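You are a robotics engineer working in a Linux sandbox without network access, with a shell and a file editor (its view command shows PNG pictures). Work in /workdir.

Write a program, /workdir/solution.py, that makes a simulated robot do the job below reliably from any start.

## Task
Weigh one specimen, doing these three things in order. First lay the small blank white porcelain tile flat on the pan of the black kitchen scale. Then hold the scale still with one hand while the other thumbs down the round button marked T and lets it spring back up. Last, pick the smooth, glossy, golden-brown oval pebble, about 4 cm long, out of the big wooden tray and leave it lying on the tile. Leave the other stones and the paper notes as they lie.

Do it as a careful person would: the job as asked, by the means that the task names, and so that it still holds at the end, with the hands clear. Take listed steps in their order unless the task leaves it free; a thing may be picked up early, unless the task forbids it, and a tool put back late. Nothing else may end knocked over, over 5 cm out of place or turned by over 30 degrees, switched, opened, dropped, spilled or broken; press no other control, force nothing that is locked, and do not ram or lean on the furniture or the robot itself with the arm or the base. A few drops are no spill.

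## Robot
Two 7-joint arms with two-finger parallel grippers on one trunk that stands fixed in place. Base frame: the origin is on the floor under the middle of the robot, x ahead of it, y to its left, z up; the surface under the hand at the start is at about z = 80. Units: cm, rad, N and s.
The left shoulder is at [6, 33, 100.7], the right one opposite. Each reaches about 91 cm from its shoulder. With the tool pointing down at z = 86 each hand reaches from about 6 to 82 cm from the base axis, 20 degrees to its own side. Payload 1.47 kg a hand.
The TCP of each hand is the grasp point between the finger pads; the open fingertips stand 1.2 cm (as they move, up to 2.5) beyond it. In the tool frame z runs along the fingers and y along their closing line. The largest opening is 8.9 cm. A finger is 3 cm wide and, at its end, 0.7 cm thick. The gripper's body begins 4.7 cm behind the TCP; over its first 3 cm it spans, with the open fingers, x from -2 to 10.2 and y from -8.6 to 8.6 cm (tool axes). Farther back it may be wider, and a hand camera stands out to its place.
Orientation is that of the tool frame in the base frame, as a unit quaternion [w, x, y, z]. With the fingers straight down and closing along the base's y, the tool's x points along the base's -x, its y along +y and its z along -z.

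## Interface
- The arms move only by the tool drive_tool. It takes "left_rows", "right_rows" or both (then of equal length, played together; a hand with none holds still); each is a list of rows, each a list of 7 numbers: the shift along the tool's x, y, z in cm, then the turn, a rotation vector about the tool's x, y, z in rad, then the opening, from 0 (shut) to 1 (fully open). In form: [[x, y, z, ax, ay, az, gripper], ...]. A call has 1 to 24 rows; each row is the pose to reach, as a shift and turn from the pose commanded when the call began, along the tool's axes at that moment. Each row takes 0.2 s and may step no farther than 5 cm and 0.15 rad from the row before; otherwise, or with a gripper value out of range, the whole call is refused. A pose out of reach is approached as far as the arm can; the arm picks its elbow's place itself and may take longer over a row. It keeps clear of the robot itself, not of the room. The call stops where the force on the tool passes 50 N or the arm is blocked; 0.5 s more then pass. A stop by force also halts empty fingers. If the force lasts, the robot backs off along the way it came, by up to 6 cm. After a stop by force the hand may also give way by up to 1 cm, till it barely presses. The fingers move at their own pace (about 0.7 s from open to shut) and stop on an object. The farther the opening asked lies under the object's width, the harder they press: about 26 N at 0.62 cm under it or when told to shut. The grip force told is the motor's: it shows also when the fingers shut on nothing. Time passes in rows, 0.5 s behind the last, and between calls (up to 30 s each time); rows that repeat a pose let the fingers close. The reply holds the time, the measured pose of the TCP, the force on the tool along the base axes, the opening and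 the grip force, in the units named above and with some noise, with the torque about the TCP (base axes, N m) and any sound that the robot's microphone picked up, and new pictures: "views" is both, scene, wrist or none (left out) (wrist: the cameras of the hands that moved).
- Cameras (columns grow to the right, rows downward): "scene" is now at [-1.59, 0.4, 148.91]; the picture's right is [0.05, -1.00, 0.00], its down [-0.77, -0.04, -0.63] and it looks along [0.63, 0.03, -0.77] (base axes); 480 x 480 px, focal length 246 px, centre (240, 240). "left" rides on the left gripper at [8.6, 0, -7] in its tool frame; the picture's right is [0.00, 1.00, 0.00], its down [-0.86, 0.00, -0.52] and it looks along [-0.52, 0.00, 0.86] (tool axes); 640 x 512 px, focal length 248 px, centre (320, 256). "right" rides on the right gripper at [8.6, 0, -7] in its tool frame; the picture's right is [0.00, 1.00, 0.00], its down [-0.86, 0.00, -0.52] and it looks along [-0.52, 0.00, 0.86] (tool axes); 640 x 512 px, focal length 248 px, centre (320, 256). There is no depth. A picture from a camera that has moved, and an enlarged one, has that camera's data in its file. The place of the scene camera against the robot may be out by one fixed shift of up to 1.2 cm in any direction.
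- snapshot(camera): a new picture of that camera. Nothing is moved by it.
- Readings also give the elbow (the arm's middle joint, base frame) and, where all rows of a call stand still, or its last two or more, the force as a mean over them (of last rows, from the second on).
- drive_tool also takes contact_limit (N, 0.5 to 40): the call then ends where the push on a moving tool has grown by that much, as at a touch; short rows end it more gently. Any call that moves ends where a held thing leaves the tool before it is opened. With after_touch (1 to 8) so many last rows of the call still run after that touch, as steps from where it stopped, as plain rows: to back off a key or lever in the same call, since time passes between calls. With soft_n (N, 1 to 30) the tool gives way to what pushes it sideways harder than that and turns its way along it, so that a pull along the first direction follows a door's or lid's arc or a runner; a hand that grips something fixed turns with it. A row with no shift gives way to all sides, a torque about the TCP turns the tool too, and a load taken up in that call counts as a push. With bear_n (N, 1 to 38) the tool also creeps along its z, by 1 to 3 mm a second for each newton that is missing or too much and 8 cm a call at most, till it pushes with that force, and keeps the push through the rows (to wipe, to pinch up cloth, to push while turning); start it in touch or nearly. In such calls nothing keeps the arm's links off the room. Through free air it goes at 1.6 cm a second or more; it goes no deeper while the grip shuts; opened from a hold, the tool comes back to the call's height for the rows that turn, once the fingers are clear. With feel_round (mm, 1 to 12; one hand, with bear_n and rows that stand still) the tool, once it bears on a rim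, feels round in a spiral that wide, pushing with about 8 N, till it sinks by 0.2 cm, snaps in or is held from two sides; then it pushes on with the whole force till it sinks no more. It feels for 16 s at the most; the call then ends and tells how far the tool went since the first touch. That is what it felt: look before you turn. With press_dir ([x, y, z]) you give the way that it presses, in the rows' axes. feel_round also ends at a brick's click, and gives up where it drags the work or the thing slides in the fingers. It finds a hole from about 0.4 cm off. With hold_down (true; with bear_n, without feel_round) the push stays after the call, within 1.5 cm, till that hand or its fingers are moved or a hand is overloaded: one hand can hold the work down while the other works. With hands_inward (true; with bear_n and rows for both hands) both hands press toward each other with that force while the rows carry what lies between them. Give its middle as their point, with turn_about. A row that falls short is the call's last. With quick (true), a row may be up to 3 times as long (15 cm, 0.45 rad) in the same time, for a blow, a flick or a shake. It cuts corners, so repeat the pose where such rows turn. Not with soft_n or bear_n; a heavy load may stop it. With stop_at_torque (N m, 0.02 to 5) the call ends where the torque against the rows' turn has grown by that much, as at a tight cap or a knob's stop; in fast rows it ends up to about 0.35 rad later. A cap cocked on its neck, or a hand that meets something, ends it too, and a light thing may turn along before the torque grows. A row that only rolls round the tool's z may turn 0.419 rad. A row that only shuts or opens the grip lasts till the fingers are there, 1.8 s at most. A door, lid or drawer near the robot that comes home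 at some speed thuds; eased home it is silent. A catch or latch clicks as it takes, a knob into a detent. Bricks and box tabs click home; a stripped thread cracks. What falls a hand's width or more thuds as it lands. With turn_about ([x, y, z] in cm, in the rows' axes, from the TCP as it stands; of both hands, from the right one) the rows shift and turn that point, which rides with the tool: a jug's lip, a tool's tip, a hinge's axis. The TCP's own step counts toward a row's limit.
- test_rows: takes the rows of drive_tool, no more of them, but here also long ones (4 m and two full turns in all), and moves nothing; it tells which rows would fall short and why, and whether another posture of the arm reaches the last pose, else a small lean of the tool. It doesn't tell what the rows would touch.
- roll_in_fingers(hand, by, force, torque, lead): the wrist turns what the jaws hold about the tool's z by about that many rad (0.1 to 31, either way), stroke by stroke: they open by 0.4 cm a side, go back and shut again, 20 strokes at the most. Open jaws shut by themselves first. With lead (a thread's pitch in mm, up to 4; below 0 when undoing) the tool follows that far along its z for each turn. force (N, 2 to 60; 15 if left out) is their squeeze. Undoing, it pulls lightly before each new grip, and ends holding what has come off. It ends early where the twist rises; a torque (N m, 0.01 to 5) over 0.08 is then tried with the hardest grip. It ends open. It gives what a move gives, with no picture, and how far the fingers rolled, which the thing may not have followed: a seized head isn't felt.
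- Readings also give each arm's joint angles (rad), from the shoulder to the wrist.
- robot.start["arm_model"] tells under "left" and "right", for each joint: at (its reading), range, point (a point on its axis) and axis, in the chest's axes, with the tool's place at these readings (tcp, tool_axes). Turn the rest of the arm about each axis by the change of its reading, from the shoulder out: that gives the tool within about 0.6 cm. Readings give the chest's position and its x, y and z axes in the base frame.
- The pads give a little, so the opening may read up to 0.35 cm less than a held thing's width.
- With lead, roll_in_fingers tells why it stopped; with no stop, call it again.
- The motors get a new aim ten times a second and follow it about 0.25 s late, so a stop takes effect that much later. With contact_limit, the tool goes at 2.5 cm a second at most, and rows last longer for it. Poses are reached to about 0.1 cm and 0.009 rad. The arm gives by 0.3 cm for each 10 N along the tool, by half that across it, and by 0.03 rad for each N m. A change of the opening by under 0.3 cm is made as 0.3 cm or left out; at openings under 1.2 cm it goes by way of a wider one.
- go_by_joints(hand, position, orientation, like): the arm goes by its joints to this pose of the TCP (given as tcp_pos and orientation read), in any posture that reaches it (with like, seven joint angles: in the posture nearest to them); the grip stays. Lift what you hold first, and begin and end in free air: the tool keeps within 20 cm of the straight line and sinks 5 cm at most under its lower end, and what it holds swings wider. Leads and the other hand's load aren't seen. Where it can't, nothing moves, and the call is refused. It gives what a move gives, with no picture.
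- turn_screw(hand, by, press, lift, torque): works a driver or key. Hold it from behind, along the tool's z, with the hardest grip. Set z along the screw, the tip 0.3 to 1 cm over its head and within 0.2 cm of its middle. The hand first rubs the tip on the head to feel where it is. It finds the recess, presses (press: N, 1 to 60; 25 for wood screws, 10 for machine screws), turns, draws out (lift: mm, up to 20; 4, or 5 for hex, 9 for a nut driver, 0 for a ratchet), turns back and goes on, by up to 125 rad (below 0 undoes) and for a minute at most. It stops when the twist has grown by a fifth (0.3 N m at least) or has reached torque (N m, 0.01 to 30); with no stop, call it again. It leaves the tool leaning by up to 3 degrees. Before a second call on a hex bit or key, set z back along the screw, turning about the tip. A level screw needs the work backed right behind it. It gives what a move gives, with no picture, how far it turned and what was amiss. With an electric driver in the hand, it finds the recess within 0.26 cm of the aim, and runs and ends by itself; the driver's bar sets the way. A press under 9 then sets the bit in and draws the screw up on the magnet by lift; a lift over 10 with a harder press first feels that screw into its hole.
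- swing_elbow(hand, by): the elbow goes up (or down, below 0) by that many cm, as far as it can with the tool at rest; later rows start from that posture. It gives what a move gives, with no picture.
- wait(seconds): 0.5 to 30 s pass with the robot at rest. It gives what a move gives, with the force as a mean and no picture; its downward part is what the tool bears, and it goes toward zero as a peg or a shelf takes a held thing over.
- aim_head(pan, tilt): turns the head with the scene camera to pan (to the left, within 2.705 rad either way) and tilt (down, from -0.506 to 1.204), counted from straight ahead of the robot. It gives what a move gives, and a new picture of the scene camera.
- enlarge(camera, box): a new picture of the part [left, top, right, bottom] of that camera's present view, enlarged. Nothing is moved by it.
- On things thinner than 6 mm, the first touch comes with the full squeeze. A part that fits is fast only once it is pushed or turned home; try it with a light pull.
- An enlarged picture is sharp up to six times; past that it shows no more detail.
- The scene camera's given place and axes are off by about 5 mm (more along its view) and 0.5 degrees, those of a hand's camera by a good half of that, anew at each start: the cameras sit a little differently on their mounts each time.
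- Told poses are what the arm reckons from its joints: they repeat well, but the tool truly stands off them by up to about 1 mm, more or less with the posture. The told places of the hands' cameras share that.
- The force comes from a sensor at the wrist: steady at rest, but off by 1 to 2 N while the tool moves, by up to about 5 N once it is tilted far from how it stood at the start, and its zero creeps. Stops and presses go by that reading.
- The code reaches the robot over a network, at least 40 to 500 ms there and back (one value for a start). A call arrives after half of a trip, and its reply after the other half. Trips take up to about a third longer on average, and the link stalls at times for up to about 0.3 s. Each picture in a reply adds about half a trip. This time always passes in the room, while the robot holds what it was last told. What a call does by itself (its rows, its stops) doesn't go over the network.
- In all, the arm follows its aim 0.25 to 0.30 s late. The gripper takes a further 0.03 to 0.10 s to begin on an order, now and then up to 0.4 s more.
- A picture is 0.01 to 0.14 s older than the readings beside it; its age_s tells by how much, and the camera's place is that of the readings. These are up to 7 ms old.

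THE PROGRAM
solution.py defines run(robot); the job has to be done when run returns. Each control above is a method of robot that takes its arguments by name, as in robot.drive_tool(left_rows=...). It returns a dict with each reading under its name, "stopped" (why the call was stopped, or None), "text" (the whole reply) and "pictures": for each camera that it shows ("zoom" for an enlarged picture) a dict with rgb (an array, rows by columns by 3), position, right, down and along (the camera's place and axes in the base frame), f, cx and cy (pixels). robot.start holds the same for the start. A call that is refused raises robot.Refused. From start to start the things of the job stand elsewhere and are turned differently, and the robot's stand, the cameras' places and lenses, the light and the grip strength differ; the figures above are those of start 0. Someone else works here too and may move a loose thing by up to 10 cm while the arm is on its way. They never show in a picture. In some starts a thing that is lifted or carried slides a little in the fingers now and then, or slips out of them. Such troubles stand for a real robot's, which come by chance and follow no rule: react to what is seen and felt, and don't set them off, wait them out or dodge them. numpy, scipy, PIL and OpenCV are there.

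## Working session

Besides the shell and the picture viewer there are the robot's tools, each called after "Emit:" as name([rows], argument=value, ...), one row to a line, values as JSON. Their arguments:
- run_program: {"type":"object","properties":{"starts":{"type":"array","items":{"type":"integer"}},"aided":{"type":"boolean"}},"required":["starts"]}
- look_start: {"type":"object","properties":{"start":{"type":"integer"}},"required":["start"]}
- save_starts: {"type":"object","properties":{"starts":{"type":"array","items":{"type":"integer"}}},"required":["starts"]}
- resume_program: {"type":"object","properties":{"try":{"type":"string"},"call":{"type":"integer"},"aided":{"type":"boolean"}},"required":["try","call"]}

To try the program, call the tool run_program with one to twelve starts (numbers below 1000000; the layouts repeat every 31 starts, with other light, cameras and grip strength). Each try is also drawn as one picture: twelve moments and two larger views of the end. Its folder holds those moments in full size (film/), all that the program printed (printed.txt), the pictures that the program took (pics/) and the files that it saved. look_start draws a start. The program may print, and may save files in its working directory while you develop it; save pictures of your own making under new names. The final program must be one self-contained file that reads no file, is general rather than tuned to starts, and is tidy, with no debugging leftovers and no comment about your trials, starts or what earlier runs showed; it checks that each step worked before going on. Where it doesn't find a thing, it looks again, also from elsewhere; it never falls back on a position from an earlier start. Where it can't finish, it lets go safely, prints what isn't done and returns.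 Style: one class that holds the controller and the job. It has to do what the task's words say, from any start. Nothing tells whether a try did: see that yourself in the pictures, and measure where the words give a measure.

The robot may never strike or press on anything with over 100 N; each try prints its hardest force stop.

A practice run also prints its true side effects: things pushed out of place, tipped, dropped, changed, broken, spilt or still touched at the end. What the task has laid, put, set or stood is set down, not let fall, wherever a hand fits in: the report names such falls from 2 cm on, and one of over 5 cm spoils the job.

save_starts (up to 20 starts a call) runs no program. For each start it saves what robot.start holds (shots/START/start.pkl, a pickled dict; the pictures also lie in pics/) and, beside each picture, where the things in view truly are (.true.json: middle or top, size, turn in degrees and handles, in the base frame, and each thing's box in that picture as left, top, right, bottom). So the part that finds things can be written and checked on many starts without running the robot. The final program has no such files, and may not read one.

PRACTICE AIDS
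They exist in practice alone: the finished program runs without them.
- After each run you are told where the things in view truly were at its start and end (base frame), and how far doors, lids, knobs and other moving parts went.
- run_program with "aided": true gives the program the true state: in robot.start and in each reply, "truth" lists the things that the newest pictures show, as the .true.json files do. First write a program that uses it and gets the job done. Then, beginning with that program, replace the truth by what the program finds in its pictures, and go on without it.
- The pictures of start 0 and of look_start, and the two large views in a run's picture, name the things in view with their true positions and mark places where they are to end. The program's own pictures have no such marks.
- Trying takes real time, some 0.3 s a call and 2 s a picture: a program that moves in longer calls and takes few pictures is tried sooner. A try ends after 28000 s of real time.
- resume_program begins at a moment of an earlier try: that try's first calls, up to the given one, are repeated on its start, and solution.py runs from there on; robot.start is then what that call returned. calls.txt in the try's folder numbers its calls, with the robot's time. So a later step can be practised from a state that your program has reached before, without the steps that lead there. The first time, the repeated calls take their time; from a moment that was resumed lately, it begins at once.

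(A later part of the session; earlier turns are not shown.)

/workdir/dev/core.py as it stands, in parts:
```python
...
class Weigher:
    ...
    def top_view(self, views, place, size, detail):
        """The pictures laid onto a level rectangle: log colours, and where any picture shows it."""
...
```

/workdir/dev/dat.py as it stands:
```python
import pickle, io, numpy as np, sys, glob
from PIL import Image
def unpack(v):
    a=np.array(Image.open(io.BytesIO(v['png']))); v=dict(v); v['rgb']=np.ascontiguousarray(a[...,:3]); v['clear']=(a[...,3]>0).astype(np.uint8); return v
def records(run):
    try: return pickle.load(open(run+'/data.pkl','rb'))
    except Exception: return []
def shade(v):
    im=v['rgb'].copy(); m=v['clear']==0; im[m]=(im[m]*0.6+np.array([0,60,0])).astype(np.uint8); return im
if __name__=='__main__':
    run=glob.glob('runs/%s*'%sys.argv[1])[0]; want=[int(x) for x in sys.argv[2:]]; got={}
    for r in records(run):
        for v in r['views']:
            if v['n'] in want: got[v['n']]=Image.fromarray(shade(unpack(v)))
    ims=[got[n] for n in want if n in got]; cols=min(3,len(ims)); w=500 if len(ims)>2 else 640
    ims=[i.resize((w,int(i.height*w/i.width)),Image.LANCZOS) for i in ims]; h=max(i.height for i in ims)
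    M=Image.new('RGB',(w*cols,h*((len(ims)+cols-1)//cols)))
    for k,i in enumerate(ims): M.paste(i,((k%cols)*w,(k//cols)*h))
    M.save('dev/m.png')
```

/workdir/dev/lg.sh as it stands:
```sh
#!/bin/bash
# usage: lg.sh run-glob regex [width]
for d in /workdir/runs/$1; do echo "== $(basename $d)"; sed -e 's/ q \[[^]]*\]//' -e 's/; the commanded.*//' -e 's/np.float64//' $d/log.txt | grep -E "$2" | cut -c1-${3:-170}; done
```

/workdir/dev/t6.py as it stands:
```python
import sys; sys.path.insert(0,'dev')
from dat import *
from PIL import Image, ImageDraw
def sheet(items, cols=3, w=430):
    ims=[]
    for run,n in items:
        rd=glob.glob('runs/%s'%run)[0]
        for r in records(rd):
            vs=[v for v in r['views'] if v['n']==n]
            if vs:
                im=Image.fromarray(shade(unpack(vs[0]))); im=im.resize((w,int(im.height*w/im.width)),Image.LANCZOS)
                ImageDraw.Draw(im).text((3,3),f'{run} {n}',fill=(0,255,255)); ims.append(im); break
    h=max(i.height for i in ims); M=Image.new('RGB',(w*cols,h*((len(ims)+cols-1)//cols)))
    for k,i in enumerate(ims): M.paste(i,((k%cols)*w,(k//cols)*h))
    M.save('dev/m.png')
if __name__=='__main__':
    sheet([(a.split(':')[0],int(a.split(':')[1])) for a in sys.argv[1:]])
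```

Emit:
run_program(starts=[0,2,3,4,6,8], aided=true)

```text
start 0: the program ran to its end; ended at 709 s after 320 calls; force stops 0; side effects: none; picture: runs/008_start0/film.png
truly, at the start (base frame, cm): porcelain streak plate middle [53.1, 35.4, 80.3], turned -149.0 degrees; kitchen scale pan top [42.8, -13.6, 81.8], turned 52.0 degrees; kitchen scale middle [44.2, -14.7, 80.9], turned 52.0 degrees; kitchen scale tare button middle [54.4, -15.6, 81.9], slid to -0.0 (shut 0.0, open 0.2); tumbled carnelian middle [77.3, 8.1, 82.0], turned -90.0 degrees; dark blue dyed geode half middle [66.1, 24.9, 81.7], turned -90.0 degrees; red agate geode middle [66.5, 15.5, 81.9], turned -90.0 degrees; narrow geode half middle [67.6, 18.2, 81.7], turned -90.0 degrees; round desert rose middle [65.5, 36.0, 82.7], turned -90.0 degrees; pink geodes note middle [67.5, 25.3, 80.8], its own corners [[64.6, 27.6, 80.8], [65.4, 22.7, 80.8], [69.7, 22.7, 80.8], [70.5, 27.6, 80.8]], 100% lying open; teal dyed geode half middle [68.7, 27.2, 81.7], turned -90.0 degrees; peach stilbite on basalt middle [66.8, 8.2, 82.0], turned -90.0 degrees; small grey geode half middle [70.4, 21.9, 81.6], turned -90.0 degrees; gypsum fan middle [68.3, 34.5, 82.3], turned -90.0 degrees; small gypsum fan middle [69.2, 31.5, 82.0], turned -90.0 degrees; wide pink geode half middle [72.2, 18.1, 82.2], turned -90.0 degrees
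truly, at the end (base frame, cm): porcelain streak plate middle [46.5, -18.2, 82.1], turned 150.0 degrees; kitchen scale pan top [46.5, -18.3, 81.8], turned 52.0 degrees; kitchen scale middle [47.9, -19.4, 80.9], turned 52.0 degrees; kitchen scale tare button middle [58.1, -20.3, 81.9], slid to -0.0 (shut 0.0, open 0.2); tumbled carnelian middle [77.3, 8.1, 82.0], turned -90.0 degrees; round desert rose middle [65.5, 36.0, 82.7], turned -90.0 degrees; gypsum fan middle [68.3, 34.5, 82.3], turned -90.0 degrees; nail brush middle [66.0, -61.0, 81.7], turned -80.0 degrees; steel pin magnet middle [69.0, -39.0, 81.3], turned -90.0 degrees; microfibre cloth middle [48.1, -75.1, 80.3], its own corners [[31.5, -58.1, 80.3], [31.3, -90.5, 80.4], [63.6, -91.3, 80.3], [63.8, -59.0, 80.5]], 100% lying open; magnifying glass middle [68.0, 60.0, 80.9], turned -82.0 degrees; small gypsum fan middle [69.2, 31.5, 82.0], turned -90.0 degrees; teal dyed geode half middle [68.7, 27.2, 81.7], turned -90.0 degrees; big desert rose middle [72.9, 36.5, 83.4], turned -90.0 degrees; brown chalcedony nodule middle [72.8, 29.3, 82.2], turned -90.0 degrees
truly, parts that move: kitchen scale tare button slides from 0 (shut) to 2 (open) mm: -0 at the start, -0 to 2 on the way, -0 at the end
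Stopped: too many tries. Not done: tare the scale; lay the pebble on the tile.

start 2: the program ran to its end; ended at 217 s after 107 calls; force stops 0; side effects: none; picture: runs/008_start2/film.png
truly, at the start (base frame, cm): porcelain streak plate middle [37.4, 27.1, 80.3], turned 29.0 degrees; kitchen scale pan top [35.0, -32.1, 81.8], turned 158.0 degrees; kitchen scale middle [35.7, -30.4, 80.9], turned 158.0 degrees; kitchen scale tare button middle [33.9, -20.4, 81.9], slid to -0.0 (shut 0.0, open 0.2); tumbled carnelian middle [72.3, 3.1, 82.0], turned -90.0 degrees; red agate geode middle [61.5, 10.5, 81.9], turned -90.0 degrees; peach stilbite on basalt middle [61.8, 3.2, 82.0], turned -90.0 degrees; green stilbite note middle [61.2, 3.4, 80.8], its own corners [[59.0, 6.4, 80.8], [58.9, 0.6, 80.8], [64.1, 1.6, 80.8], [63.8, 5.5, 80.8]], 100% lying open; narrow geode half middle [62.6, 13.2, 81.7], turned -90.0 degrees; dark blue dyed geode half middle [61.1, 19.9, 81.7], turned -90.0 degrees; green bismuth note middle [62.4, -3.0, 80.8], its own corners [[60.1, -0.7, 80.9], [59.6, -4.9, 80.8], [64.8, -5.7, 80.8], [64.6, -0.3, 80.8]], 100% lying open; bismuth crystal middle [62.2, -4.4, 81.6], turned -90.0 degrees; pink geodes note middle [62.5, 20.3, 80.8], its own corners [[59.6, 22.6, 80.8], [60.4, 17.7, 80.8], [64.7, 17.7, 80.8], [65.5, 22.6, 80.8]], 100% lying open; small grey geode half middle [65.4, 16.9, 81.6], turned -90.0 degrees; wide pink geode half middle [67.2, 13.1, 82.2], turned -90.0 degrees; teal dyed geode half middle [63.7, 22.2, 81.7], turned -90.0 degrees
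truly, at the end (base frame, cm): porcelain streak plate middle [35.0, -32.4, 82.1], turned -45.0 degrees; kitchen scale pan top [35.0, -32.1, 81.8], turned 158.0 degrees; kitchen scale middle [35.7, -30.4, 80.9], turned 158.0 degrees; kitchen scale tare button middle [33.8, -20.4, 81.9], slid to -0.0 (shut 0.0, open 0.2); tumbled carnelian middle [35.2, -32.4, 83.5], turned -150.0 degrees; curled pink heart note middle [61.5, 35.6, 81.6], its own corners [[59.4, 36.1, 83.6], [59.4, 33.7, 80.8], [64.0, 34.4, 80.8], [64.0, 36.2, 82.8]], 62% lying open; round desert rose middle [60.5, 31.0, 82.7], turned -90.0 degrees; magnifying glass middle [63.0, 55.0, 80.9], turned -82.0 degrees; gypsum fan middle [63.3, 29.4, 82.3], turned -90.0 degrees; nail brush middle [61.0, -66.0, 81.7], turned -80.0 degrees; small gypsum fan middle [64.2, 26.5, 82.0], turned -90.0 degrees; big desert rose middle [67.9, 31.4, 83.4], turned -90.0 degrees; dark blue dyed geode half middle [61.1, 19.9, 81.7], turned -90.0 degrees; teal dyed geode half middle [63.7, 22.2, 81.7], turned -90.0 degrees; trigger spray bottle middle [58.0, 78.0, 91.2], turned -90.0 degrees; pink geodes note middle [62.5, 20.3, 80.8], its own corners [[59.6, 22.6, 80.8], [60.4, 17.7, 80.8], [64.7, 17.7, 80.8], [65.5, 22.6, 80.8]], 100% lying open
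truly, parts that move: kitchen scale tare button slides from 0 (shut) to 2 (open) mm: -0 at the start, -0 to 1.3 on the way, -0 at the end; spray bottle trigger turns from 0 (shut) to 20 (open) degrees: -0 at the start, -0 to -0 on the way, -0 at the end
Done: the pebble lies on the tile, on the tared scale.

start 3: the program ran to its end; ended at 277 s after 133 calls; force stops 0; side effects: none; picture: runs/008_start3/film.png
truly, at the start (base frame, cm): porcelain streak plate middle [34.2, 3.6, 80.3], turned 160.0 degrees; kitchen scale pan top [38.5, -19.7, 81.8], turned -113.0 degrees; kitchen scale middle [36.8, -19.0, 80.9], turned -113.0 degrees; kitchen scale tare button middle [26.7, -20.7, 81.9], slid to -0.0 (shut 0.0, open 0.2); tumbled carnelian middle [72.3, 8.1, 82.0], turned -90.0 degrees; peach stilbite on basalt middle [61.8, 8.2, 82.0], turned -90.0 degrees; green stilbite note middle [61.2, 8.4, 80.8], its own corners [[59.0, 11.4, 80.8], [58.9, 5.6, 80.8], [64.1, 6.6, 80.8], [63.8, 10.5, 80.8]], 100% lying open; red agate geode middle [61.5, 15.5, 81.9], turned -90.0 degrees; bismuth crystal middle [62.2, 0.6, 81.6], turned -90.0 degrees; green bismuth note middle [62.4, 2.0, 80.8], its own corners [[60.1, 4.3, 80.9], [59.6, 0.1, 80.8], [64.8, -0.7, 80.8], [64.6, 4.7, 80.8]], 100% lying open; narrow geode half middle [62.6, 18.2, 81.7], turned -90.0 degrees; big amethyst cluster middle [61.2, -7.3, 82.9], turned -90.0 degrees; dark blue dyed geode half middle [61.1, 24.9, 81.7], turned -90.0 degrees; alabaster slab middle [65.9, 2.0, 81.4], turned -90.0 degrees; blue agate slice middle [66.4, 11.5, 81.1], turned -90.0 degrees; long dark amethyst middle [65.5, -4.1, 82.4], turned -90.0 degrees
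truly, at the end (base frame, cm): porcelain streak plate middle [38.5, -20.3, 82.1], turned 150.0 degrees; kitchen scale pan top [38.4, -19.7, 81.8], turned -113.0 degrees; kitchen scale middle [36.8, -19.0, 80.9], turned -113.0 degrees; kitchen scale tare button middle [26.7, -20.7, 81.9], slid to -0.0 (shut 0.0, open 0.2); tumbled carnelian middle [38.5, -20.6, 83.4], turned -90.0 degrees; round desert rose middle [60.5, 36.0, 82.7], turned -90.0 degrees; curled pink heart note middle [61.5, 40.6, 81.6], its own corners [[59.4, 41.1, 83.6], [59.4, 38.7, 80.8], [64.0, 39.4, 80.8], [64.0, 41.2, 82.8]], 62% lying open; gypsum fan middle [63.3, 34.4, 82.3], turned -90.0 degrees; nail brush middle [61.0, -61.0, 81.7], turned -80.0 degrees; magnifying glass middle [63.0, 60.0, 80.9], turned -82.0 degrees; small gypsum fan middle [64.2, 31.5, 82.0], turned -90.0 degrees; dark blue dyed geode half middle [61.1, 24.9, 81.7], turned -90.0 degrees; teal dyed geode half middle [63.7, 27.2, 81.7], turned -90.0 degrees; big desert rose middle [67.9, 36.4, 83.4], turned -90.0 degrees; microfibre cloth middle [43.0, -75.1, 80.3], its own corners [[26.5, -58.1, 80.3], [26.3, -90.5, 80.4], [58.6, -91.3, 80.3], [58.8, -59.0, 80.5]], 100% lying open; pink geodes note middle [62.5, 25.3, 80.8], its own corners [[59.6, 27.6, 80.8], [60.4, 22.7, 80.8], [64.7, 22.7, 80.8], [65.5, 27.6, 80.8]], 100% lying open
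truly, parts that move: kitchen scale tare button slides from 0 (shut) to 2 (open) mm: -0 at the start, -0 to 1.8 on the way, -0 at the end
Done: the pebble lies on the tile, on the tared scale.

start 4: the program ran to its end; ended at 449 s after 212 calls; force stops 0; side effects: none; picture: runs/008_start4/film.png
truly, at the start (base frame, cm): porcelain streak plate middle [31.2, 14.7, 80.3], turned 81.0 degrees; kitchen scale pan top [43.0, -31.2, 81.8], turned 143.0 degrees; kitchen scale middle [44.1, -29.8, 80.9], turned 143.0 degrees; kitchen scale tare button middle [44.9, -19.6, 81.9], slid to -0.0 (shut 0.0, open 0.2); tumbled carnelian middle [72.3, 8.1, 82.0], turned -90.0 degrees; big amethyst cluster middle [61.2, -7.3, 82.9], turned -90.0 degrees; peach stilbite on basalt middle [61.8, 8.2, 82.0], turned -90.0 degrees
truly, at the end (base frame, cm): porcelain streak plate middle [43.0, -31.1, 82.1], turned 30.0 degrees; kitchen scale pan top [43.0, -31.2, 81.8], turned 143.0 degrees; kitchen scale middle [44.1, -29.8, 80.9], turned 143.0 degrees; kitchen scale tare button middle [44.9, -19.6, 81.9], slid to -0.0 (shut 0.0, open 0.2); tumbled carnelian middle [42.9, -31.1, 83.5], turned -135.0 degrees; round desert rose middle [60.5, 36.0, 82.7], turned -90.0 degrees; curled pink heart note middle [61.5, 40.6, 81.6], its own corners [[59.4, 41.1, 83.6], [59.4, 38.7, 80.8], [64.0, 39.4, 80.8], [64.0, 41.2, 82.8]], 62% lying open; gypsum fan middle [63.3, 34.4, 82.3], turned -90.0 degrees; steel pin magnet middle [64.0, -39.0, 81.3], turned -90.0 degrees; nail brush middle [61.0, -61.0, 81.7], turned -80.0 degrees; magnifying glass middle [63.0, 60.0, 80.9], turned -82.0 degrees; small gypsum fan middle [64.2, 31.5, 82.0], turned -90.0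 degrees; dark blue dyed geode half middle [61.1, 24.9, 81.7], turned -90.0 degrees; teal dyed geode half middle [63.7, 27.2, 81.7], turned -90.0 degrees; big desert rose middle [67.9, 36.4, 83.4], turned -90.0 degrees; microfibre cloth middle [43.0, -75.1, 80.3], its own corners [[26.5, -58.1, 80.3], [26.3, -90.5, 80.4], [58.6, -91.3, 80.3], [58.8, -59.0, 80.5]], 100% lying open
truly, parts that move: kitchen scale tare button slides from 0 (shut) to 2 (open) mm: -0 at the start, -0 to 2 on the way, -0 at the end
Done: the pebble lies on the tile, on the tared scale.

start 6: the program ran to its end; ended at 282 s after 132 calls; force stops 0; side effects: none; picture: runs/008_start6/film.png
truly, at the start (base frame, cm): porcelain streak plate middle [53.1, 14.5, 80.3], turned 165.0 degrees; kitchen scale pan top [42.6, -29.2, 81.8], turned -166.0 degrees; kitchen scale middle [42.2, -27.4, 80.9], turned -166.0 degrees; kitchen scale tare button middle [34.8, -20.4, 81.9], slid to -0.0 (shut 0.0, open 0.2); tumbled carnelian middle [77.3, 13.1, 82.0], turned -90.0 degrees; round desert rose middle [65.5, 41.0, 82.7], turned -90.0 degrees; magnifying glass middle [68.0, 65.0, 80.9], turned -82.0 degrees; gypsum fan middle [68.4, 39.4, 82.3], turned -90.0 degrees; steel pin magnet middle [69.0, -34.0, 81.3], turned -90.0 degrees; small gypsum fan middle [69.3, 36.5, 82.0], turned -90.0 degrees; big desert rose middle [72.9, 41.4, 83.4], turned -90.0 degrees; teal dyed geode half middle [68.7, 32.2, 81.7], turned -90.0 degrees; big amethyst cluster middle [66.2, -2.3, 82.9], turned -90.0 degrees; trigger spray bottle middle [63.0, 88.0, 91.2], turned -90.0 degrees; spray bottle trigger middle [63.0, 91.1, 98.0], turned to -0.0 degrees (shut 0.0, open 20.0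); pink geodes note middle [67.5, 30.3, 80.8], its own corners [[64.6, 32.6, 80.8], [65.4, 27.7, 80.8], [69.7, 27.7, 80.8], [70.5, 32.6, 80.8]], 100% lying open
truly, at the end (base frame, cm): porcelain streak plate middle [42.8, -29.3, 82.1], turned 120.0 degrees; kitchen scale pan top [42.6, -29.2, 81.8], turned -166.0 degrees; kitchen scale middle [42.2, -27.4, 80.9], turned -166.0 degrees; kitchen scale tare button middle [34.8, -20.4, 81.9], slid to -0.0 (shut 0.0, open 0.2); tumbled carnelian middle [42.8, -29.7, 83.8], turned -122.0 degrees; round desert rose middle [65.5, 41.0, 82.7], turned -90.0 degrees; microfibre cloth middle [48.0, -70.1, 80.3], its own corners [[31.5, -53.2, 80.3], [31.3, -85.5, 80.4], [63.6, -86.3, 80.3], [63.8, -54.0, 80.5]], 100% lying open; curled pink heart note middle [66.5, 45.6, 81.6], its own corners [[64.4, 46.1, 83.6], [64.4, 43.7, 80.8], [69.0, 44.4, 80.8], [69.0, 46.2, 82.8]], 62% lying open; nail brush middle [66.0, -56.0, 81.7], turned -80.0 degrees; gypsum fan middle [68.4, 39.4, 82.3], turned -90.0 degrees; dark blue dyed geode half middle [66.1, 29.9, 81.7], turned -90.0 degrees; small gypsum fan middle [69.3, 36.5, 82.0], turned -90.0 degrees; teal dyed geode half middle [68.7, 32.2, 81.7], turned -90.0 degrees; pink geodes note middle [67.5, 30.3, 80.8], its own corners [[64.6, 32.6, 80.8], [65.4, 27.7, 80.8], [69.7, 27.7, 80.8], [70.5, 32.6, 80.8]], 100% lying open; big desert rose middle [72.9, 41.4, 83.4], turned -90.0 degrees; magnifying glass middle [68.0, 65.0, 80.9], turned -82.0 degrees
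truly, parts that move: kitchen scale tare button slides from 0 (shut) to 2 (open) mm: -0 at the start, -0 to 1.4 on the way, -0 at the end; spray bottle trigger turns from 0 (shut) to 20 (open) degrees: -0 at the start, -0 to -0 on the way, -0 at the end
Done: the pebble lies on the tile, on the tared scale.

start 8: the program ran to its end; ended at 309 s after 154 calls; force stops 0; side effects: none; picture: runs/008_start8/film.png
truly, at the start (base frame, cm): porcelain streak plate middle [47.7, 31.7, 80.3], turned -17.0 degrees; kitchen scale pan top [44.9, -17.9, 81.8], turned 74.0 degrees; kitchen scale middle [46.6, -18.4, 80.9], turned 74.0 degrees; kitchen scale tare button middle [56.4, -15.5, 81.9], slid to -0.0 (shut 0.0, open 0.2); tumbled carnelian middle [77.3, 13.1, 82.0], turned -90.0 degrees; big amethyst cluster middle [66.2, -2.3, 82.9], turned -90.0 degrees; steel pin magnet middle [69.0, -34.0, 81.3], turned -90.0 degrees; pale amethyst middle [70.9, -4.1, 82.9], turned -90.0 degrees; long dark amethyst middle [70.5, 0.9, 82.4], turned -90.0 degrees; peach stilbite on basalt middle [66.8, 13.2, 82.0], turned -90.0 degrees; red agate geode middle [66.5, 20.5, 81.9], turned -90.0 degrees; green bismuth note middle [67.4, 7.0, 80.8], its own corners [[65.1, 9.3, 80.9], [64.6, 5.1, 80.8], [69.8, 4.3, 80.8], [69.6, 9.7, 80.8]], 100% lying open
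truly, at the end (base frame, cm): porcelain streak plate middle [44.8, -18.1, 82.1], turned -91.0 degrees; kitchen scale pan top [44.9, -17.9, 81.8], turned 74.0 degrees; kitchen scale middle [46.6, -18.4, 80.9], turned 74.0 degrees; kitchen scale tare button middle [56.4, -15.5, 81.9], slid to -0.0 (shut 0.0, open 0.2); tumbled carnelian middle [44.7, -18.3, 83.4], turned -59.0 degrees; round desert rose middle [65.5, 41.0, 82.7], turned -90.0 degrees; microfibre cloth middle [48.0, -70.1, 80.3], its own corners [[31.5, -53.2, 80.3], [31.3, -85.5, 80.4], [63.6, -86.3, 80.3], [63.8, -54.0, 80.5]], 100% lying open; curled pink heart note middle [66.5, 45.6, 81.6], its own corners [[64.4, 46.1, 83.6], [64.4, 43.7, 80.8], [69.0, 44.4, 80.8], [69.0, 46.2, 82.8]], 62% lying open; nail brush middle [66.0, -56.0, 81.7], turned -80.0 degrees; gypsum fan middle [68.4, 39.4, 82.3], turned -90.0 degrees; dark blue dyed geode half middle [66.1, 29.9, 81.7], turned -90.0 degrees; small gypsum fan middle [69.3, 36.5, 82.0], turned -90.0 degrees; teal dyed geode half middle [68.7, 32.2, 81.7], turned -90.0 degrees; steel pin magnet middle [69.0, -34.0, 81.3], turned -90.0 degrees; pink geodes note middle [67.5, 30.3, 80.8], its own corners [[64.6, 32.6, 80.8], [65.4, 27.7, 80.8], [69.7, 27.7, 80.8], [70.5, 32.6, 80.8]], 100% lying open; big desert rose middle [72.9, 41.4, 83.4], turned -90.0 degrees
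truly, parts that move: kitchen scale tare button slides from 0 (shut) to 2 (open) mm: -0 at the start, -0 to 2 on the way, -0 at the end
Done: the pebble lies on the tile, on the tared scale.
```

```bash
cd /workdir && dev/lg.sh "008_start0" "SEE zero|DROP|held thing|heard|draw_tile|<< (tare|hold|press)|DONE|CHEAT" 150 | head -50; dev/lg.sh "008_start[2346]" "press_button|heard|<< plan_tare" 190; grep -A4 ">> press_button" runs/008_start2/log.txt | cut -c1-420
```

```text
== 008_start0
DONE 0
DROP edge [42.99  0.06 85.98 -0.3  -0.    0.  ]
DONE 0
DONE 1
<< hold_scale True
CHEAT scale
   . drive l 104.9 [58.59, -20.43, 84.26] F [-6.2, 7.0, 15.5] w 0.0 ['heard: click']
<< press_button False
<< tare False
DONE 1
<< hold_scale True
CHEAT scale
   . drive l 139.4 [58.47, -20.46, 84.26] F [-6.6, 7.3, 15.8] w 0.0 ['heard: click']
<< press_button False
<< tare False
DONE 1
<< hold_scale True
CHEAT scale
   . drive l 173.9 [58.41, -20.48, 84.28] F [-6.1, 5.7, 15.2] w 0.0 ['heard: click']
<< press_button False
<< tare False
DONE 1
<< hold_scale True
CHEAT scale
   . drive l 208.4 [58.47, -20.46, 84.27] F [-6.6, 6.7, 14.8] w 0.0 ['heard: click']
<< press_button False
<< tare False
DONE 1
<< hold_scale True
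CHEAT scale
   . drive l 242.8 [58.44, -20.48, 84.26] F [-4.9, 6.2, 14.9] w 0.0 ['heard: click']
<< press_button False
<< tare False
DONE 1
<< hold_scale True
CHEAT scale
   . drive l 277.3 [58.62, -20.49, 84.26] F [-5.4, 6.5, 14.4] w 0.0 ['heard: click']
<< press_button False
<< tare False
DONE 1
<< hold_scale True
CHEAT scale
   . drive l 311.3 [58.42, -20.42, 84.25] F [-6.2, 7.1, 14.9] w 0.0 ['heard: click']
<< press_button False
<< tare False
DONE 1
<< hold_scale True
CHEAT scale
   . drive l 345.7 [58.41, -20.49, 84.27] F [-5.8, 6.5, 14.7] w 0.0 ['heard: click']
== 008_start2
<< plan_tare ('right', array([ 43.96, -24.28,  84.54,   6.29,  -0.25,   0.  ]), array([ 33.38, -20.09,  84.59,   4.33,   0.  ,   0.5 ]))
>> press_button 104.4 
   . drive l 111.6 [33.36, -20.14, 84.25] F [0.4, 0.9, 3.1] w 0.0 ['heard: click', "stopped in row 20 (left hand): the force on the tool changed by as much as was asked
<< press_button True
== 008_start3
<< plan_tare ('left', array([31.13, -9.79, 84.29,  5.48,  0.  , -0.5 ]), array([ 26.45, -20.96,  84.65,   4.31,   0.  ,  -0.25]))
>> press_button 181.2 
   . drive r 187.9 [26.5, -20.96, 84.31] F [-0.2, -0.5, 2.7] w 0.0 ['heard: click', "stopped in row 17 (right hand): the force on the tool changed by as much as was asked
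<< press_button True
== 008_start4
<< plan_tare ('right', array([ 53.41, -26.01,  84.54,   6.02,  -0.25,   0.  ]), array([ 44.22, -19.37,  84.59,   4.45,   0.  ,   0.5 ]))
>> press_button 203.7 
   . drive l 211.1 [44.23, -19.42, 84.11] F [-4.1, 9.3, 18.4] w 0.0 ['heard: click']
<< press_button False
<< plan_tare ('right', array([ 53.49, -26.03,  84.54,   6.04,  -0.25,   0.  ]), array([ 44.22, -19.5 ,  84.59,   4.47,   0.  ,   0.5 ]))
>> press_button 239.5 
   . drive l 246.9 [44.3, -19.5, 84.1] F [-4.8, 10.0, 18.3] w 0.0 ['heard: click']
<< press_button False
<< plan_tare ('right', array([ 53.41, -26.14,  84.54,   6.02,  -0.25,   0.  ]), array([ 44.22, -19.5 ,  84.59,   4.45,   0.  ,   0.5 ]))
>> press_button 274.4 
   . drive l 281.5 [44.23, -19.51, 84.1] F [-4.3, 6.9, 17.4] w 0.0 ['heard: click']
<< press_button False
<< plan_tare ('right', array([ 53.41, -26.14,  84.54,   6.02,  -0.25,   0.  ]), array([ 44.22, -19.5 ,  84.59,   4.45,   0.  ,   0.5 ]))
>> press_button 309.7 
   . drive l 316.8 [44.16, -19.5, 84.11] F [-5.0, 9.4, 18.2] w 0.0 ['heard: click']
<< press_button False
<< plan_tare ('right', array([ 53.41, -26.14,  84.54,   6.02,  -0.25,   0.  ]), array([ 44.22, -19.5 ,  84.59,   4.45,   0.  ,   0.5 ]))
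>> press_button 345.1 
   . drive l 352.9 [44.21, -19.53, 84.2] F [-0.2, 0.7, 2.4] w 0.0 ['heard: click', "stopped in row 21 (left hand): the force on the tool changed by as much as was asked
<< press_button True
== 008_start6
<< plan_tare ('right', array([ 45.05, -17.72,  84.54,   6.12,  -0.25,   0.  ]), array([ 34.21, -20.63,  84.59,   4.16,   0.  ,   0.5 ]))
>> press_button 160.3 
   . drive l 168.6 [34.22, -20.64, 84.21] F [0.1, 1.2, 2.6] w 0.0 ['heard: click', "stopped in row 21 (left hand): the force on the tool changed by as much as was asked
<< press_button True
>> press_button 104.4 
   . drive l 107.0 [33.45, -20.11, 85.55] F [0.0, 0.1, 0.4] w 0.0 q [0.637, 0.457, 0.585, 1.958, -1.059, 0.681, -0.009] 
   . drive l 111.6 [33.36, -20.14, 84.25] F [0.4, 0.9, 3.1] w 0.0 q [0.656, 0.48, 0.564, 1.962, -1.1, 0.663, 0.035] ['heard: click', "stopped in row 20 (left hand): the force on the tool changed by as much as was asked; the commanded pose now lies on the row's line, as far along as t"]
   . drive l 113.5 [33.36, -20.15, 86.44] F [0.0, 0.0, 0.2] w 0.0 q [0.628, 0.44, 0.595, 1.958, -1.025, 0.684, -0.035] 
<< press_button True
```

```bash
cd /workdir && dev/lg.sh "008_start[23468]" "SEE zero|DROP|held thing|draw_tile|DONE|CHEAT (tile|scale)|<< (lay|close_on False|set_down False)" 100 | tr '\n' ';' | sed -e 's/== /\n\n== /g' -e 's/   \. drive//g' -e "s/F \[[^]]*\] w [0-9.]* \['stopped in row//g"; echo; grep -A9 ">> draw_tile" runs/008_start[3468]/log.txt | sed -e 's/ q \[[^]]*\]//' -e 's/runs.008_//' -e 's/.log.txt//' | cut -c1-170 | head -44
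```

```text
== 008_start2;DONE 0;DROP edge [ 33.19 -15.43  85.98  -0.06  -0.    -0.  ];<< set_down False;<< lay_tile False;DONE 0;CHEAT scale;<< lay_tile True;DONE 1;SEE zero True;DONE 2;DROP table [ 53.24 -12.71  90.52  -0.36   0.3    0.  ];<< set_down False;<< lay_pebble False;DONE 2;CHEAT scale;<< lay_pebble True;DONE 3;

== 008_start3;DONE 0;DROP edge [35.13 -7.84 85.98 -0.41 -0.   -0.  ];<< set_down False;<< lay_tile False;CHEAT tile;DONE 0;CHEAT tile;>> draw_tile_clear 55.8 ;<< lay_tile False;CHEAT tile;DONE 0;CHEAT tile;>> draw_tile_clear 78.0 ;<< lay_tile False;CHEAT tile;DONE 0;CHEAT tile;>> draw_tile_clear 100.2 ;<< lay_tile False;CHEAT tile;DONE 0;CHEAT tile;>> draw_tile_clear 122.5 ;<< lay_tile False;CHEAT tile;DONE 0;CHEAT tile;CHEAT tile;<< lay_tile True;DONE 1;CHEAT scale;SEE zero True;DONE 2;DROP table [ 46.28 -11.25  86.52  -1.38   0.15  -0.  ];<< set_down False;<< lay_pebble False;DONE 2;<< lay_pebble True;CHEAT tile;DONE 3;

== 008_start4;DONE 0;DROP edge [ 37.31 -22.41  85.98   0.83   0.     0.  ];<< set_down False;<< lay_tile False;CHEAT tile;DONE 0;CHEAT tile;>> draw_tile_clear 57.4 ;<< lay_tile False;CHEAT tile;DONE 0;CHEAT tile;>> draw_tile_clear 79.2 ;<< lay_tile False;CHEAT tile;DONE 0;CHEAT tile;>> draw_tile_clear 101.2 ;<< lay_tile False;CHEAT tile;DONE 0;CHEAT tile;>> draw_tile_clear 123.2 ;<< lay_tile False;CHEAT tile;DONE 0;CHEAT tile;>> draw_tile_clear 145.1 ;<< lay_tile False;DONE 0;CHEAT scale;<< lay_tile True;DONE 1;DONE 1;DONE 1;DONE 1;DONE 1;SEE zero True;DONE 2;DROP table [ 51.94 -16.41  90.59  -1.49   0.3   -0.  ];<< set_down False;<< lay_pebble False;DONE 2;<< lay_pebble True;DONE 3;

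== 008_start6;DONE 0;DROP edge [ 44.52 -14.03  85.98  -0.73  -0.    -0.  ];<< set_down False;<< lay_tile False;DONE 0;CHEAT tile;>> draw_tile_clear 63.3 ;<< lay_tile False;DONE 0;CHEAT tile;>> draw_tile_clear 90.0 ;<< lay_tile False;DONE 0;CHEAT scale;<< lay_tile True;DONE 1;SEE zero True;DONE 2;DROP table [ 54.7  -11.29  90.52  -0.47   0.3    0.  ];<< set_down False;<< lay_pebble False;DONE 2;<< lay_pebble True;DONE 3;

== 008_start8;DONE 0;<< close_on False;<< lay_tile False;DONE 0;DROP edge [44.73 -8.72 85.98 -1.23  0.    0.  ];<< set_down False;<< lay_tile False;CHEAT tile;DONE 0;CHEAT tile;>> draw_tile_clear 72.5 ;<< lay_tile False;CHEAT tile;DONE 0;CHEAT tile;>> draw_tile_clear 92.7 ;<< lay_tile False;CHEAT tile;DONE 0;CHEAT tile;>> draw_tile_clear 113.1 ;<< lay_tile False;CHEAT tile;DONE 0;CHEAT tile;>> draw_tile_clear 133.9 ;<< lay_tile False;CHEAT tile;DONE 0;CHEAT tile;CHEAT tile;<< lay_tile True;DONE 1;CHEAT scale;SEE zero True;DONE 2;DROP table [55.08 -4.83 90.52 -0.56  0.3  -0.  ];<< set_down False;<< lay_pebble False;DONE 2;CHEAT scale;<< lay_pebble True;CHEAT tile;DONE 3;
start3:>> draw_tile_clear 55.8 
start3-   . drive l 60.4 [35.03, -6.25, 87.46] F [-0.1, 0.4, 0.3] w 0.0 
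start3-   . drive l 63.9 [34.99, -6.3, 83.96] F [0.0, 0.2, 0.4] w 0.0 ["stopped in row 14 (left hand): the force on the tool changed by as much as was asked; the commande
start3-   . drive l 69.3 [36.28, -0.6, 82.46] F [-1.7, -2.0, 4.9] w 0.0 
start3-   . drive l 71.2 [36.28, -0.49, 88.3] F [0.0, 0.4, 0.2] w 0.0 
start3-<< lay_tile False
start3->> check 71.2 (0,)
start3-   . drive l 73.5 [34.47, -16.7, 100.37] F [-0.2, 0.4, 0.0] w 8.87 
start3-SEE scale [('left', 15)] got [ 37.12 -19.38  81.8    4.31] err [ 0.33 -0.38 -0.   -0.32] scores [2.06, 2.18] tilt 0
start3-SEE tile [('left', 15)] got [34.88 -6.79 80.3   2.58] err [ 0.08  0.11 -1.   -9.  ] scores [1.56, 1.6, 1.47, 1.51] tilt 24
--
start3:>> draw_tile_clear 78.0 
start3-   . drive l 82.5 [35.11, -6.13, 87.43] F [-0.2, 0.1, 0.1] w 0.0 
start3-   . drive l 86.1 [35.19, -6.13, 83.87] F [-0.1, 0.6, 0.5] w 0.0 ["stopped in row 15 (left hand): the force on the tool changed by as much as was asked; the comman
start3-   . drive l 91.6 [36.41, -0.37, 82.48] F [-0.8, -1.4, 3.4] w 0.0 
start3-   . drive l 93.5 [36.39, -0.34, 88.36] F [-0.4, 0.1, -0.2] w 0.0 
start3-<< lay_tile False
start3->> check 93.5 (0,)
start3-   . drive l 95.8 [34.49, -16.68, 100.36] F [-0.2, 0.3, 0.5] w 8.84 
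start3-SEE scale [('left', 17)] got [ 37.12 -19.38  81.8    4.31] err [ 0.33 -0.38 -0.   -0.32] scores [2.06, 2.15] tilt 0
start3-SEE tile [('left', 17)] got [34.96 -6.71 80.3   2.6 ] err [ 0.06  0.09 -1.   -8.  ] scores [1.56, 1.62, 1.49, 1.52] tilt 23
--
start3:>> draw_tile_clear 100.2 
start3-   . drive l 104.7 [35.19, -6.12, 87.4] F [0.0, 0.1, 0.4] w 0.0 
start3-   . drive l 108.3 [35.27, -6.05, 83.88] F [-0.2, 0.0, 0.7] w 0.0 ["stopped in row 15 (left hand): the force on the tool changed by as much as was asked; the comma
start3-   . drive l 113.8 [36.43, -0.18, 82.46] F [-0.5, -1.3, 2.7] w 0.0 
start3-   . drive l 115.7 [36.38, -0.17, 88.31] F [0.4, 0.6, -0.3] w 0.0 
start3-<< lay_tile False
start3->> check 115.7 (0,)
start3-   . drive l 118.0 [34.5, -16.78, 100.38] F [0.4, 0.3, -0.4] w 8.87 
start3-SEE scale [('left', 19)] got [ 37.   -19.38  81.8    4.31] err [ 0.2  -0.38 -0.   -0.32] scores [2.07, 2.15] tilt 0
start3-SEE tile [('left', 19)] got [35.   -6.63 80.3   2.6 ] err [ 0.1   0.07 -1.   -8.  ] scores [1.6, 1.63, 1.49, 1.53] tilt 23
--
start3:>> draw_tile_clear 122.5 
start3-   . drive l 127.1 [35.17, -5.91, 87.41] F [0.0, -0.2, 0.4] w 0.0 
start3-   . drive l 130.7 [35.25, -6.0, 83.9] F [-0.2, 0.1, 0.3] w 0.0 ["stopped in row 15 (left hand): the force on the tool changed by as much as was asked; the command
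start3-   . drive l 136.2 [36.45, -0.31, 82.46] F [-1.8, -2.7, 4.8] w 0.0 
start3-   . drive l 138.1 [36.38, -0.13, 88.32] F [0.1, 0.2, -0.1] w 0.0 
start3-<< lay_tile False
start3->> check 138.1 (0,)
start3-   . drive l 140.4 [34.39, -16.77, 100.43] F [0.1, -0.5, 0.2] w 8.87 
start3-SEE scale [('left', 21)] got [ 37.   -19.38  81.8    4.31] err [ 0.2  -0.38 -0.   -0.32] scores [2.06, 2.18] tilt 0
start3-SEE tile [('left', 21)] got [35.08 -6.54 80.3   2.6 ] err [ 0.08  0.06 -0.9  -8.  ] scores [1.58, 1.64, 1.5, 1.54] tilt 22
--
```

```bash
cd /workdir && grep -B12 -A3 "close_on False" runs/008_start8/log.txt | sed -e 's/ q \[[^]]*\]//' | cut -c1-200; grep -E "^SEE tile" runs/008_start8/log.txt | sed -n 5,8p | cut -c1-150; dev/lg.sh "008*" "^SEE scale" 150 | grep -E "==|None|scores \[[01]\." | head -40
```

```text
SEE tile [('left', 10)] got [47.5  31.58 80.3   2.86] err [-0.2  -0.12  0.    1.  ] scores [1.81, 1.94, 1.62, 1.64] tilt 0
crowding [0. 0.]
>> plan_transfer 28.4 
<< plan_transfer ('left', array([47.5 , 31.58, 82.38,  6.  ,  0.  ,  0.  ]), np.float64(5.0), array([ 44.89, -17.88,  84.05,   5.24,   0.  ,   0.  ]))
   . drive l 30.5 [47.48, 31.6, 86.92] F [-0.1, 0.3, -0.1] w 6.98 
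SEE tile [('left', 11)] got [47.5  31.58 80.3   2.86] err [-0.2  -0.12  0.    1.  ] scores [1.84, 1.94, 1.47, 1.5] tilt 0
crowding [0. 0.]
>> plan_transfer 30.5 
<< plan_transfer ('left', array([47.5 , 31.58, 82.38,  6.  ,  0.  ,  0.  ]), np.float64(5.0), array([ 44.89, -17.88,  84.05,   5.24,   0.  ,   0.  ]))
>> close_on 30.5 
   . drive l 34.6 [47.56, 31.5, 82.34] F [-0.2, -0.3, 0.2] w 6.98 
   . drive l 36.6 [47.52, 31.52, 82.49] F [-1.6, -0.2, 3.3] w 0.0 
<< close_on False
>> put_down_anywhere 36.6 
   . drive l 38.5 [47.48, 31.49, 88.41] F [0.2, -0.4, 0.0] w 0.0 
<< lay_tile False
SEE tile [('right', 12)] got None err None scores [0.82, 0.84, 0.97, 1.17] tilt 0
SEE tile [('scene', 13), ('scene', 14), ('scene', 15)] got [53.25 40.08 80.3   2.95] err [0.35 0.48 0.   1.  ] scores [1.77, 1.82, 1.81, 1.89] tilt 0
SEE tile [('left', 16)] got [52.67 39.5  80.3   2.94] err [-0.23 -0.1   0.    0.5 ] scores [1.79, 1.96, 1.63, 1.65] tilt 0
SEE tile [('left', 17)] got [52.67 39.5  80.3   2.94] err [-0.23 -0.1   0.    0.5 ] scores [1.8, 1.94, 1.46, 1.49] tilt 0
== 008_start0
SEE scale [('right', 18)] got [ 48.   -19.25  81.8    0.91] err [ 0.1   0.15 -0.    0.02] scores [1.54, 1.6] tilt 0
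SEE scale [('right', 19)] got [ 48.   -19.38  81.8    0.92] err [ 0.1   0.02 -0.    0.69] scores [1.77, 1.85] tilt 0
SEE scale [('left', 22)] got None err None scores [1.05, 1.07] tilt 0
SEE scale [('left', 25)] got None err None scores [1.07, 1.11] tilt 0
SEE scale [('left', 28)] got None err None scores [1.06, 1.07] tilt 0
SEE scale [('left', 31)] got None err None scores [1.05, 1.18] tilt 0
SEE scale [('left', 34)] got None err None scores [1.06, 1.1] tilt 0
SEE scale [('left', 37)] got None err None scores [1.05, 1.09] tilt 0
SEE scale [('left', 40)] got None err None scores [1.08, 1.13] tilt 0
SEE scale [('left', 43)] got None err None scores [1.05, 1.18] tilt 0
SEE scale [('left', 46)] got None err None scores [1.08, 1.11] tilt 0
SEE scale [('left', 49)] got None err None scores [1.05, 1.18] tilt 0
SEE scale [('left', 52)] got None err None scores [1.05, 1.08] tilt 0
SEE scale [('left', 55)] got [ 48.25 -19.    81.8    0.91] err [ 0.35  0.4  -0.    0.02] scores [1.06, 1.2] tilt 0
SEE scale [('left', 58)] got None err None scores [1.07, 1.1] tilt 0
SEE scale [('left', 61)] got [ 48.12 -19.    81.8    0.91] err [ 0.23  0.4  -0.    0.02] scores [1.07, 1.21] tilt 0
SEE scale [('left', 64)] got [ 48.25 -19.    81.8    0.91] err [ 0.35  0.4  -0.    0.02] scores [1.08, 1.23] tilt 0
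SEE scale [('left', 67)] got [ 48.12 -19.    81.8    0.91] err [ 0.23  0.4  -0.    0.02] scores [1.07, 1.21] tilt 0
SEE scale [('left', 70)] got None err None scores [1.06, 1.09] tilt 0
SEE scale [('left', 73)] got None err None scores [1.06, 1.1] tilt 0
== 008_start2
SEE scale [('right', 18)] got None err None scores [0.83, 0.88] tilt 0
SEE scale [('right', 20)] got [ 36.   -30.5   81.8    2.76] err [ 0.3  -0.1  -0.    0.03] scores [1.4, 1.38] tilt 0
SEE scale [('left', 21)] got [ 35.62 -30.62  81.8    2.75] err [-0.08 -0.23 -0.   -0.66] scores [1.86, 1.82] tilt 0
SEE scale [('right', 35)] got None err None scores [0.96, 0.99] tilt 0
== 008_start3
SEE scale [('left', 24)] got [ 36.75 -19.25  81.8    4.32] err [-0.05 -0.25 -0.    0.37] scores [1.53, 1.6] tilt 0
SEE scale [('left', 26)] got [ 37.12 -19.25  81.8    4.32] err [ 0.33 -0.25 -0.    0.35] scores [1.34, 1.36] tilt 0
SEE scale [('right', 27)] got [ 44.5  -23.    81.8    4.24] err [ 7.7  -4.   -0.   -4.32] scores [1.2, 1.26] tilt 0
SEE scale [('left', 41)] got [ 36.88 -19.25  81.8    4.32] err [ 0.08 -0.25 -0.    0.35] scores [1.63, 1.56] tilt 0
== 008_start4
SEE scale [('right', 27)] got None err None scores [0.87, 0.87] tilt 0
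SEE scale [('right', 29)] got [ 44.12 -29.75  81.8    2.49] err [ 0.02  0.05 -0.   -0.3 ] scores [1.61, 1.79] tilt 0
SEE scale [('left', 30)] got [ 43.88 -29.88  81.8    2.5 ] err [-0.23 -0.07 -0.    0.35] scores [1.86, 1.98] tilt 0
SEE scale [('right', 32)] got [ 44.12 -29.88  81.8    2.5 ] err [ 0.02 -0.07 -0.    0.35] scores [1.53, 1.7] tilt 0
SEE scale [('left', 33)] got [ 43.88 -29.88  81.8    2.5 ] err [-0.23 -0.07 -0.    0.35] scores [1.85, 1.99] tilt 0
SEE scale [('right', 35)] got [ 44.12 -29.75  81.8    2.49] err [ 0.02  0.05 -0.   -0.32] scores [1.57, 1.77] tilt 0
SEE scale [('left', 36)] got [ 43.88 -29.88  81.8    2.5 ] err [-0.23 -0.07 -0.    0.35] scores [1.91, 2.01] tilt 0
SEE scale [('right', 38)] got [ 44.12 -29.88  81.8    2.49] err [ 0.02 -0.07 -0.   -0.3 ] scores [1.54, 1.72] tilt 0
```

```bash
cd /workdir && dev/lg.sh "008_start[23468]" "^SEE pebble" 70 | sed -e 's/SEE pebble//' -e 's/got.*//' | tr '\n' ' ' | sed 's/== /\n/g'; echo; python3 dev/t6.py 008_start0:22 008_start2:18 008_start3:27 008_start2:35 008_start4:27 008_start0:18
```

```text
008_start2  [('scene', 23), ('scene', 24), ('scene', 25), ('scene', 26)  [('right', 28)]   [('left', 29)]   [('right', 31)]   [('right', 33)]   [('right', 34)]   [('right', 37)]  
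008_start3  [('scene', 29), ('scene', 30), ('scene', 31), ('scene', 32)  [('left', 34)]   [('left', 35)]   [('left', 37)]   [('left', 39)]   [('left', 40)]   [('left', 43)]  
008_start4  [('scene', 44), ('scene', 45), ('scene', 46), ('scene', 47)  [('left', 49)]   [('left', 50)]   [('right', 52)]   [('scene', 53), ('scene', 54), ('scene', 55), ('scene', 56)  [('right', 58)]   [('right', 59)]   [('right', 62)]  
008_start6  [('scene', 33), ('scene', 34), ('scene', 35), ('scene', 36)  [('right', 38)]   [('left', 39)]   [('right', 41)]   [('right', 43)]   [('right', 44)]   [('right', 47)]  
008_start8  [('scene', 34), ('scene', 35), ('scene', 36), ('scene', 37)  [('right', 39)]   [('left', 40)]   [('right', 42)]   [('scene', 43), ('scene', 44), ('scene', 45), ('scene', 46)  [('left', 48)]   [('left', 49)]   [('left', 52)]  
```

View /workdir/dev/m.png

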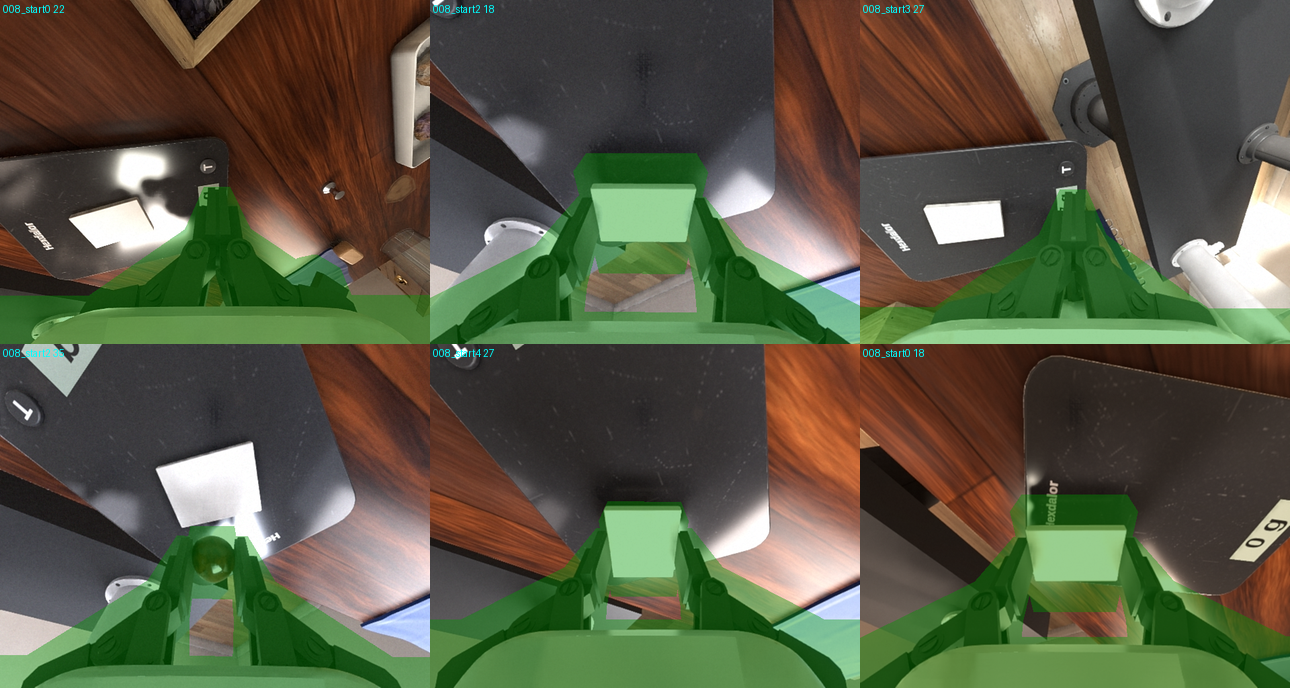

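```bash
cd /workdir && cat > dev/ev.py <<'E'
import sys, glob, pickle, numpy as np, cv2, time
sys.path.insert(0,'dev')
from dat import records, unpack
from PIL import Image, ImageDraw
cv2.setNumThreads(1)
np.set_printoptions(precision=2, suppress=True, linewidth=200)
NAMES = dict(scale='kitchen scale', tile='porcelain streak plate', pebble='tumbled carnelian')
def core():
    src=''.join(open('dev/p_%s.py'%n).read() for n in ('head','move','see','peb','job')); ns={}; exec(compile(src,'core','exec'),ns); return ns['Weigher']
def true(r,what):
    t=r['T'].get(NAMES[what])
    return None if t is None else np.array([*t['centre'][:2], t['centre'][2]+(0.9 if what=='scale' else 0), np.radians(t['yaw'])])
def make(W,r):
    w=W.__new__(W); w.scale,w.tray,w.tile,w.pebble=r['scale'],r['tray'],r['tile'],r['pebble']; w.done=0; return w
def allrec(pattern='0*',what=None):
    for run in sorted(glob.glob('runs/'+pattern)):
        for i,r in enumerate(records(run)):
            if what is None or r['what'] in what:
                r['run']=run[5:].replace('_start','_'); r['id']='%s:%s'%(r['run'],r['views'][0]['n']); yield r
def crop(W,r,place,size=12,px=150,label=''):
    w=make(W,r); col,sh=w.top_view([unpack(v) for v in r['views']],np.array([*place[:3],-np.pi/2]),(size,size),px/size)
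    im=(np.clip(np.exp(col)-8,0,255)*sh[...,None]).astype(np.uint8)[::-1]; im=Image.fromarray(im).resize((px,px)); ImageDraw.Draw(im).text((2,2),label or r['id'],fill=(0,255,255)); return im
def sheet(ims,cols):
    w,h=ims[0].size; M=Image.new('RGB',(w*cols,h*((len(ims)+cols-1)//cols)))
    for k,i in enumerate(ims): M.paste(i,((k%cols)*w,(k//cols)*h))
    M.save('dev/m.png')
E
python3 - <<'E'
import sys; sys.path.insert(0,'dev')
from ev import *
W=core(); ims=[]
for r in allrec('008*',('pebble','extra')):
    t=true(r,'pebble'); w=make(W,r)
    if t is None: continue
    im=crop(W,r,t,10,160,r['id']+r['views'][0]['camera'][0]+' %.1f'%t[2])
    if np.array(im).mean()>12: ims.append(im)
print(len(ims)); sheet(ims[:56],8)
E
nproc; free -g | head -2
```

```text
55
2
               total        used        free      shared  buff/cache   available
Mem:               3           0           3           0           0           3
```

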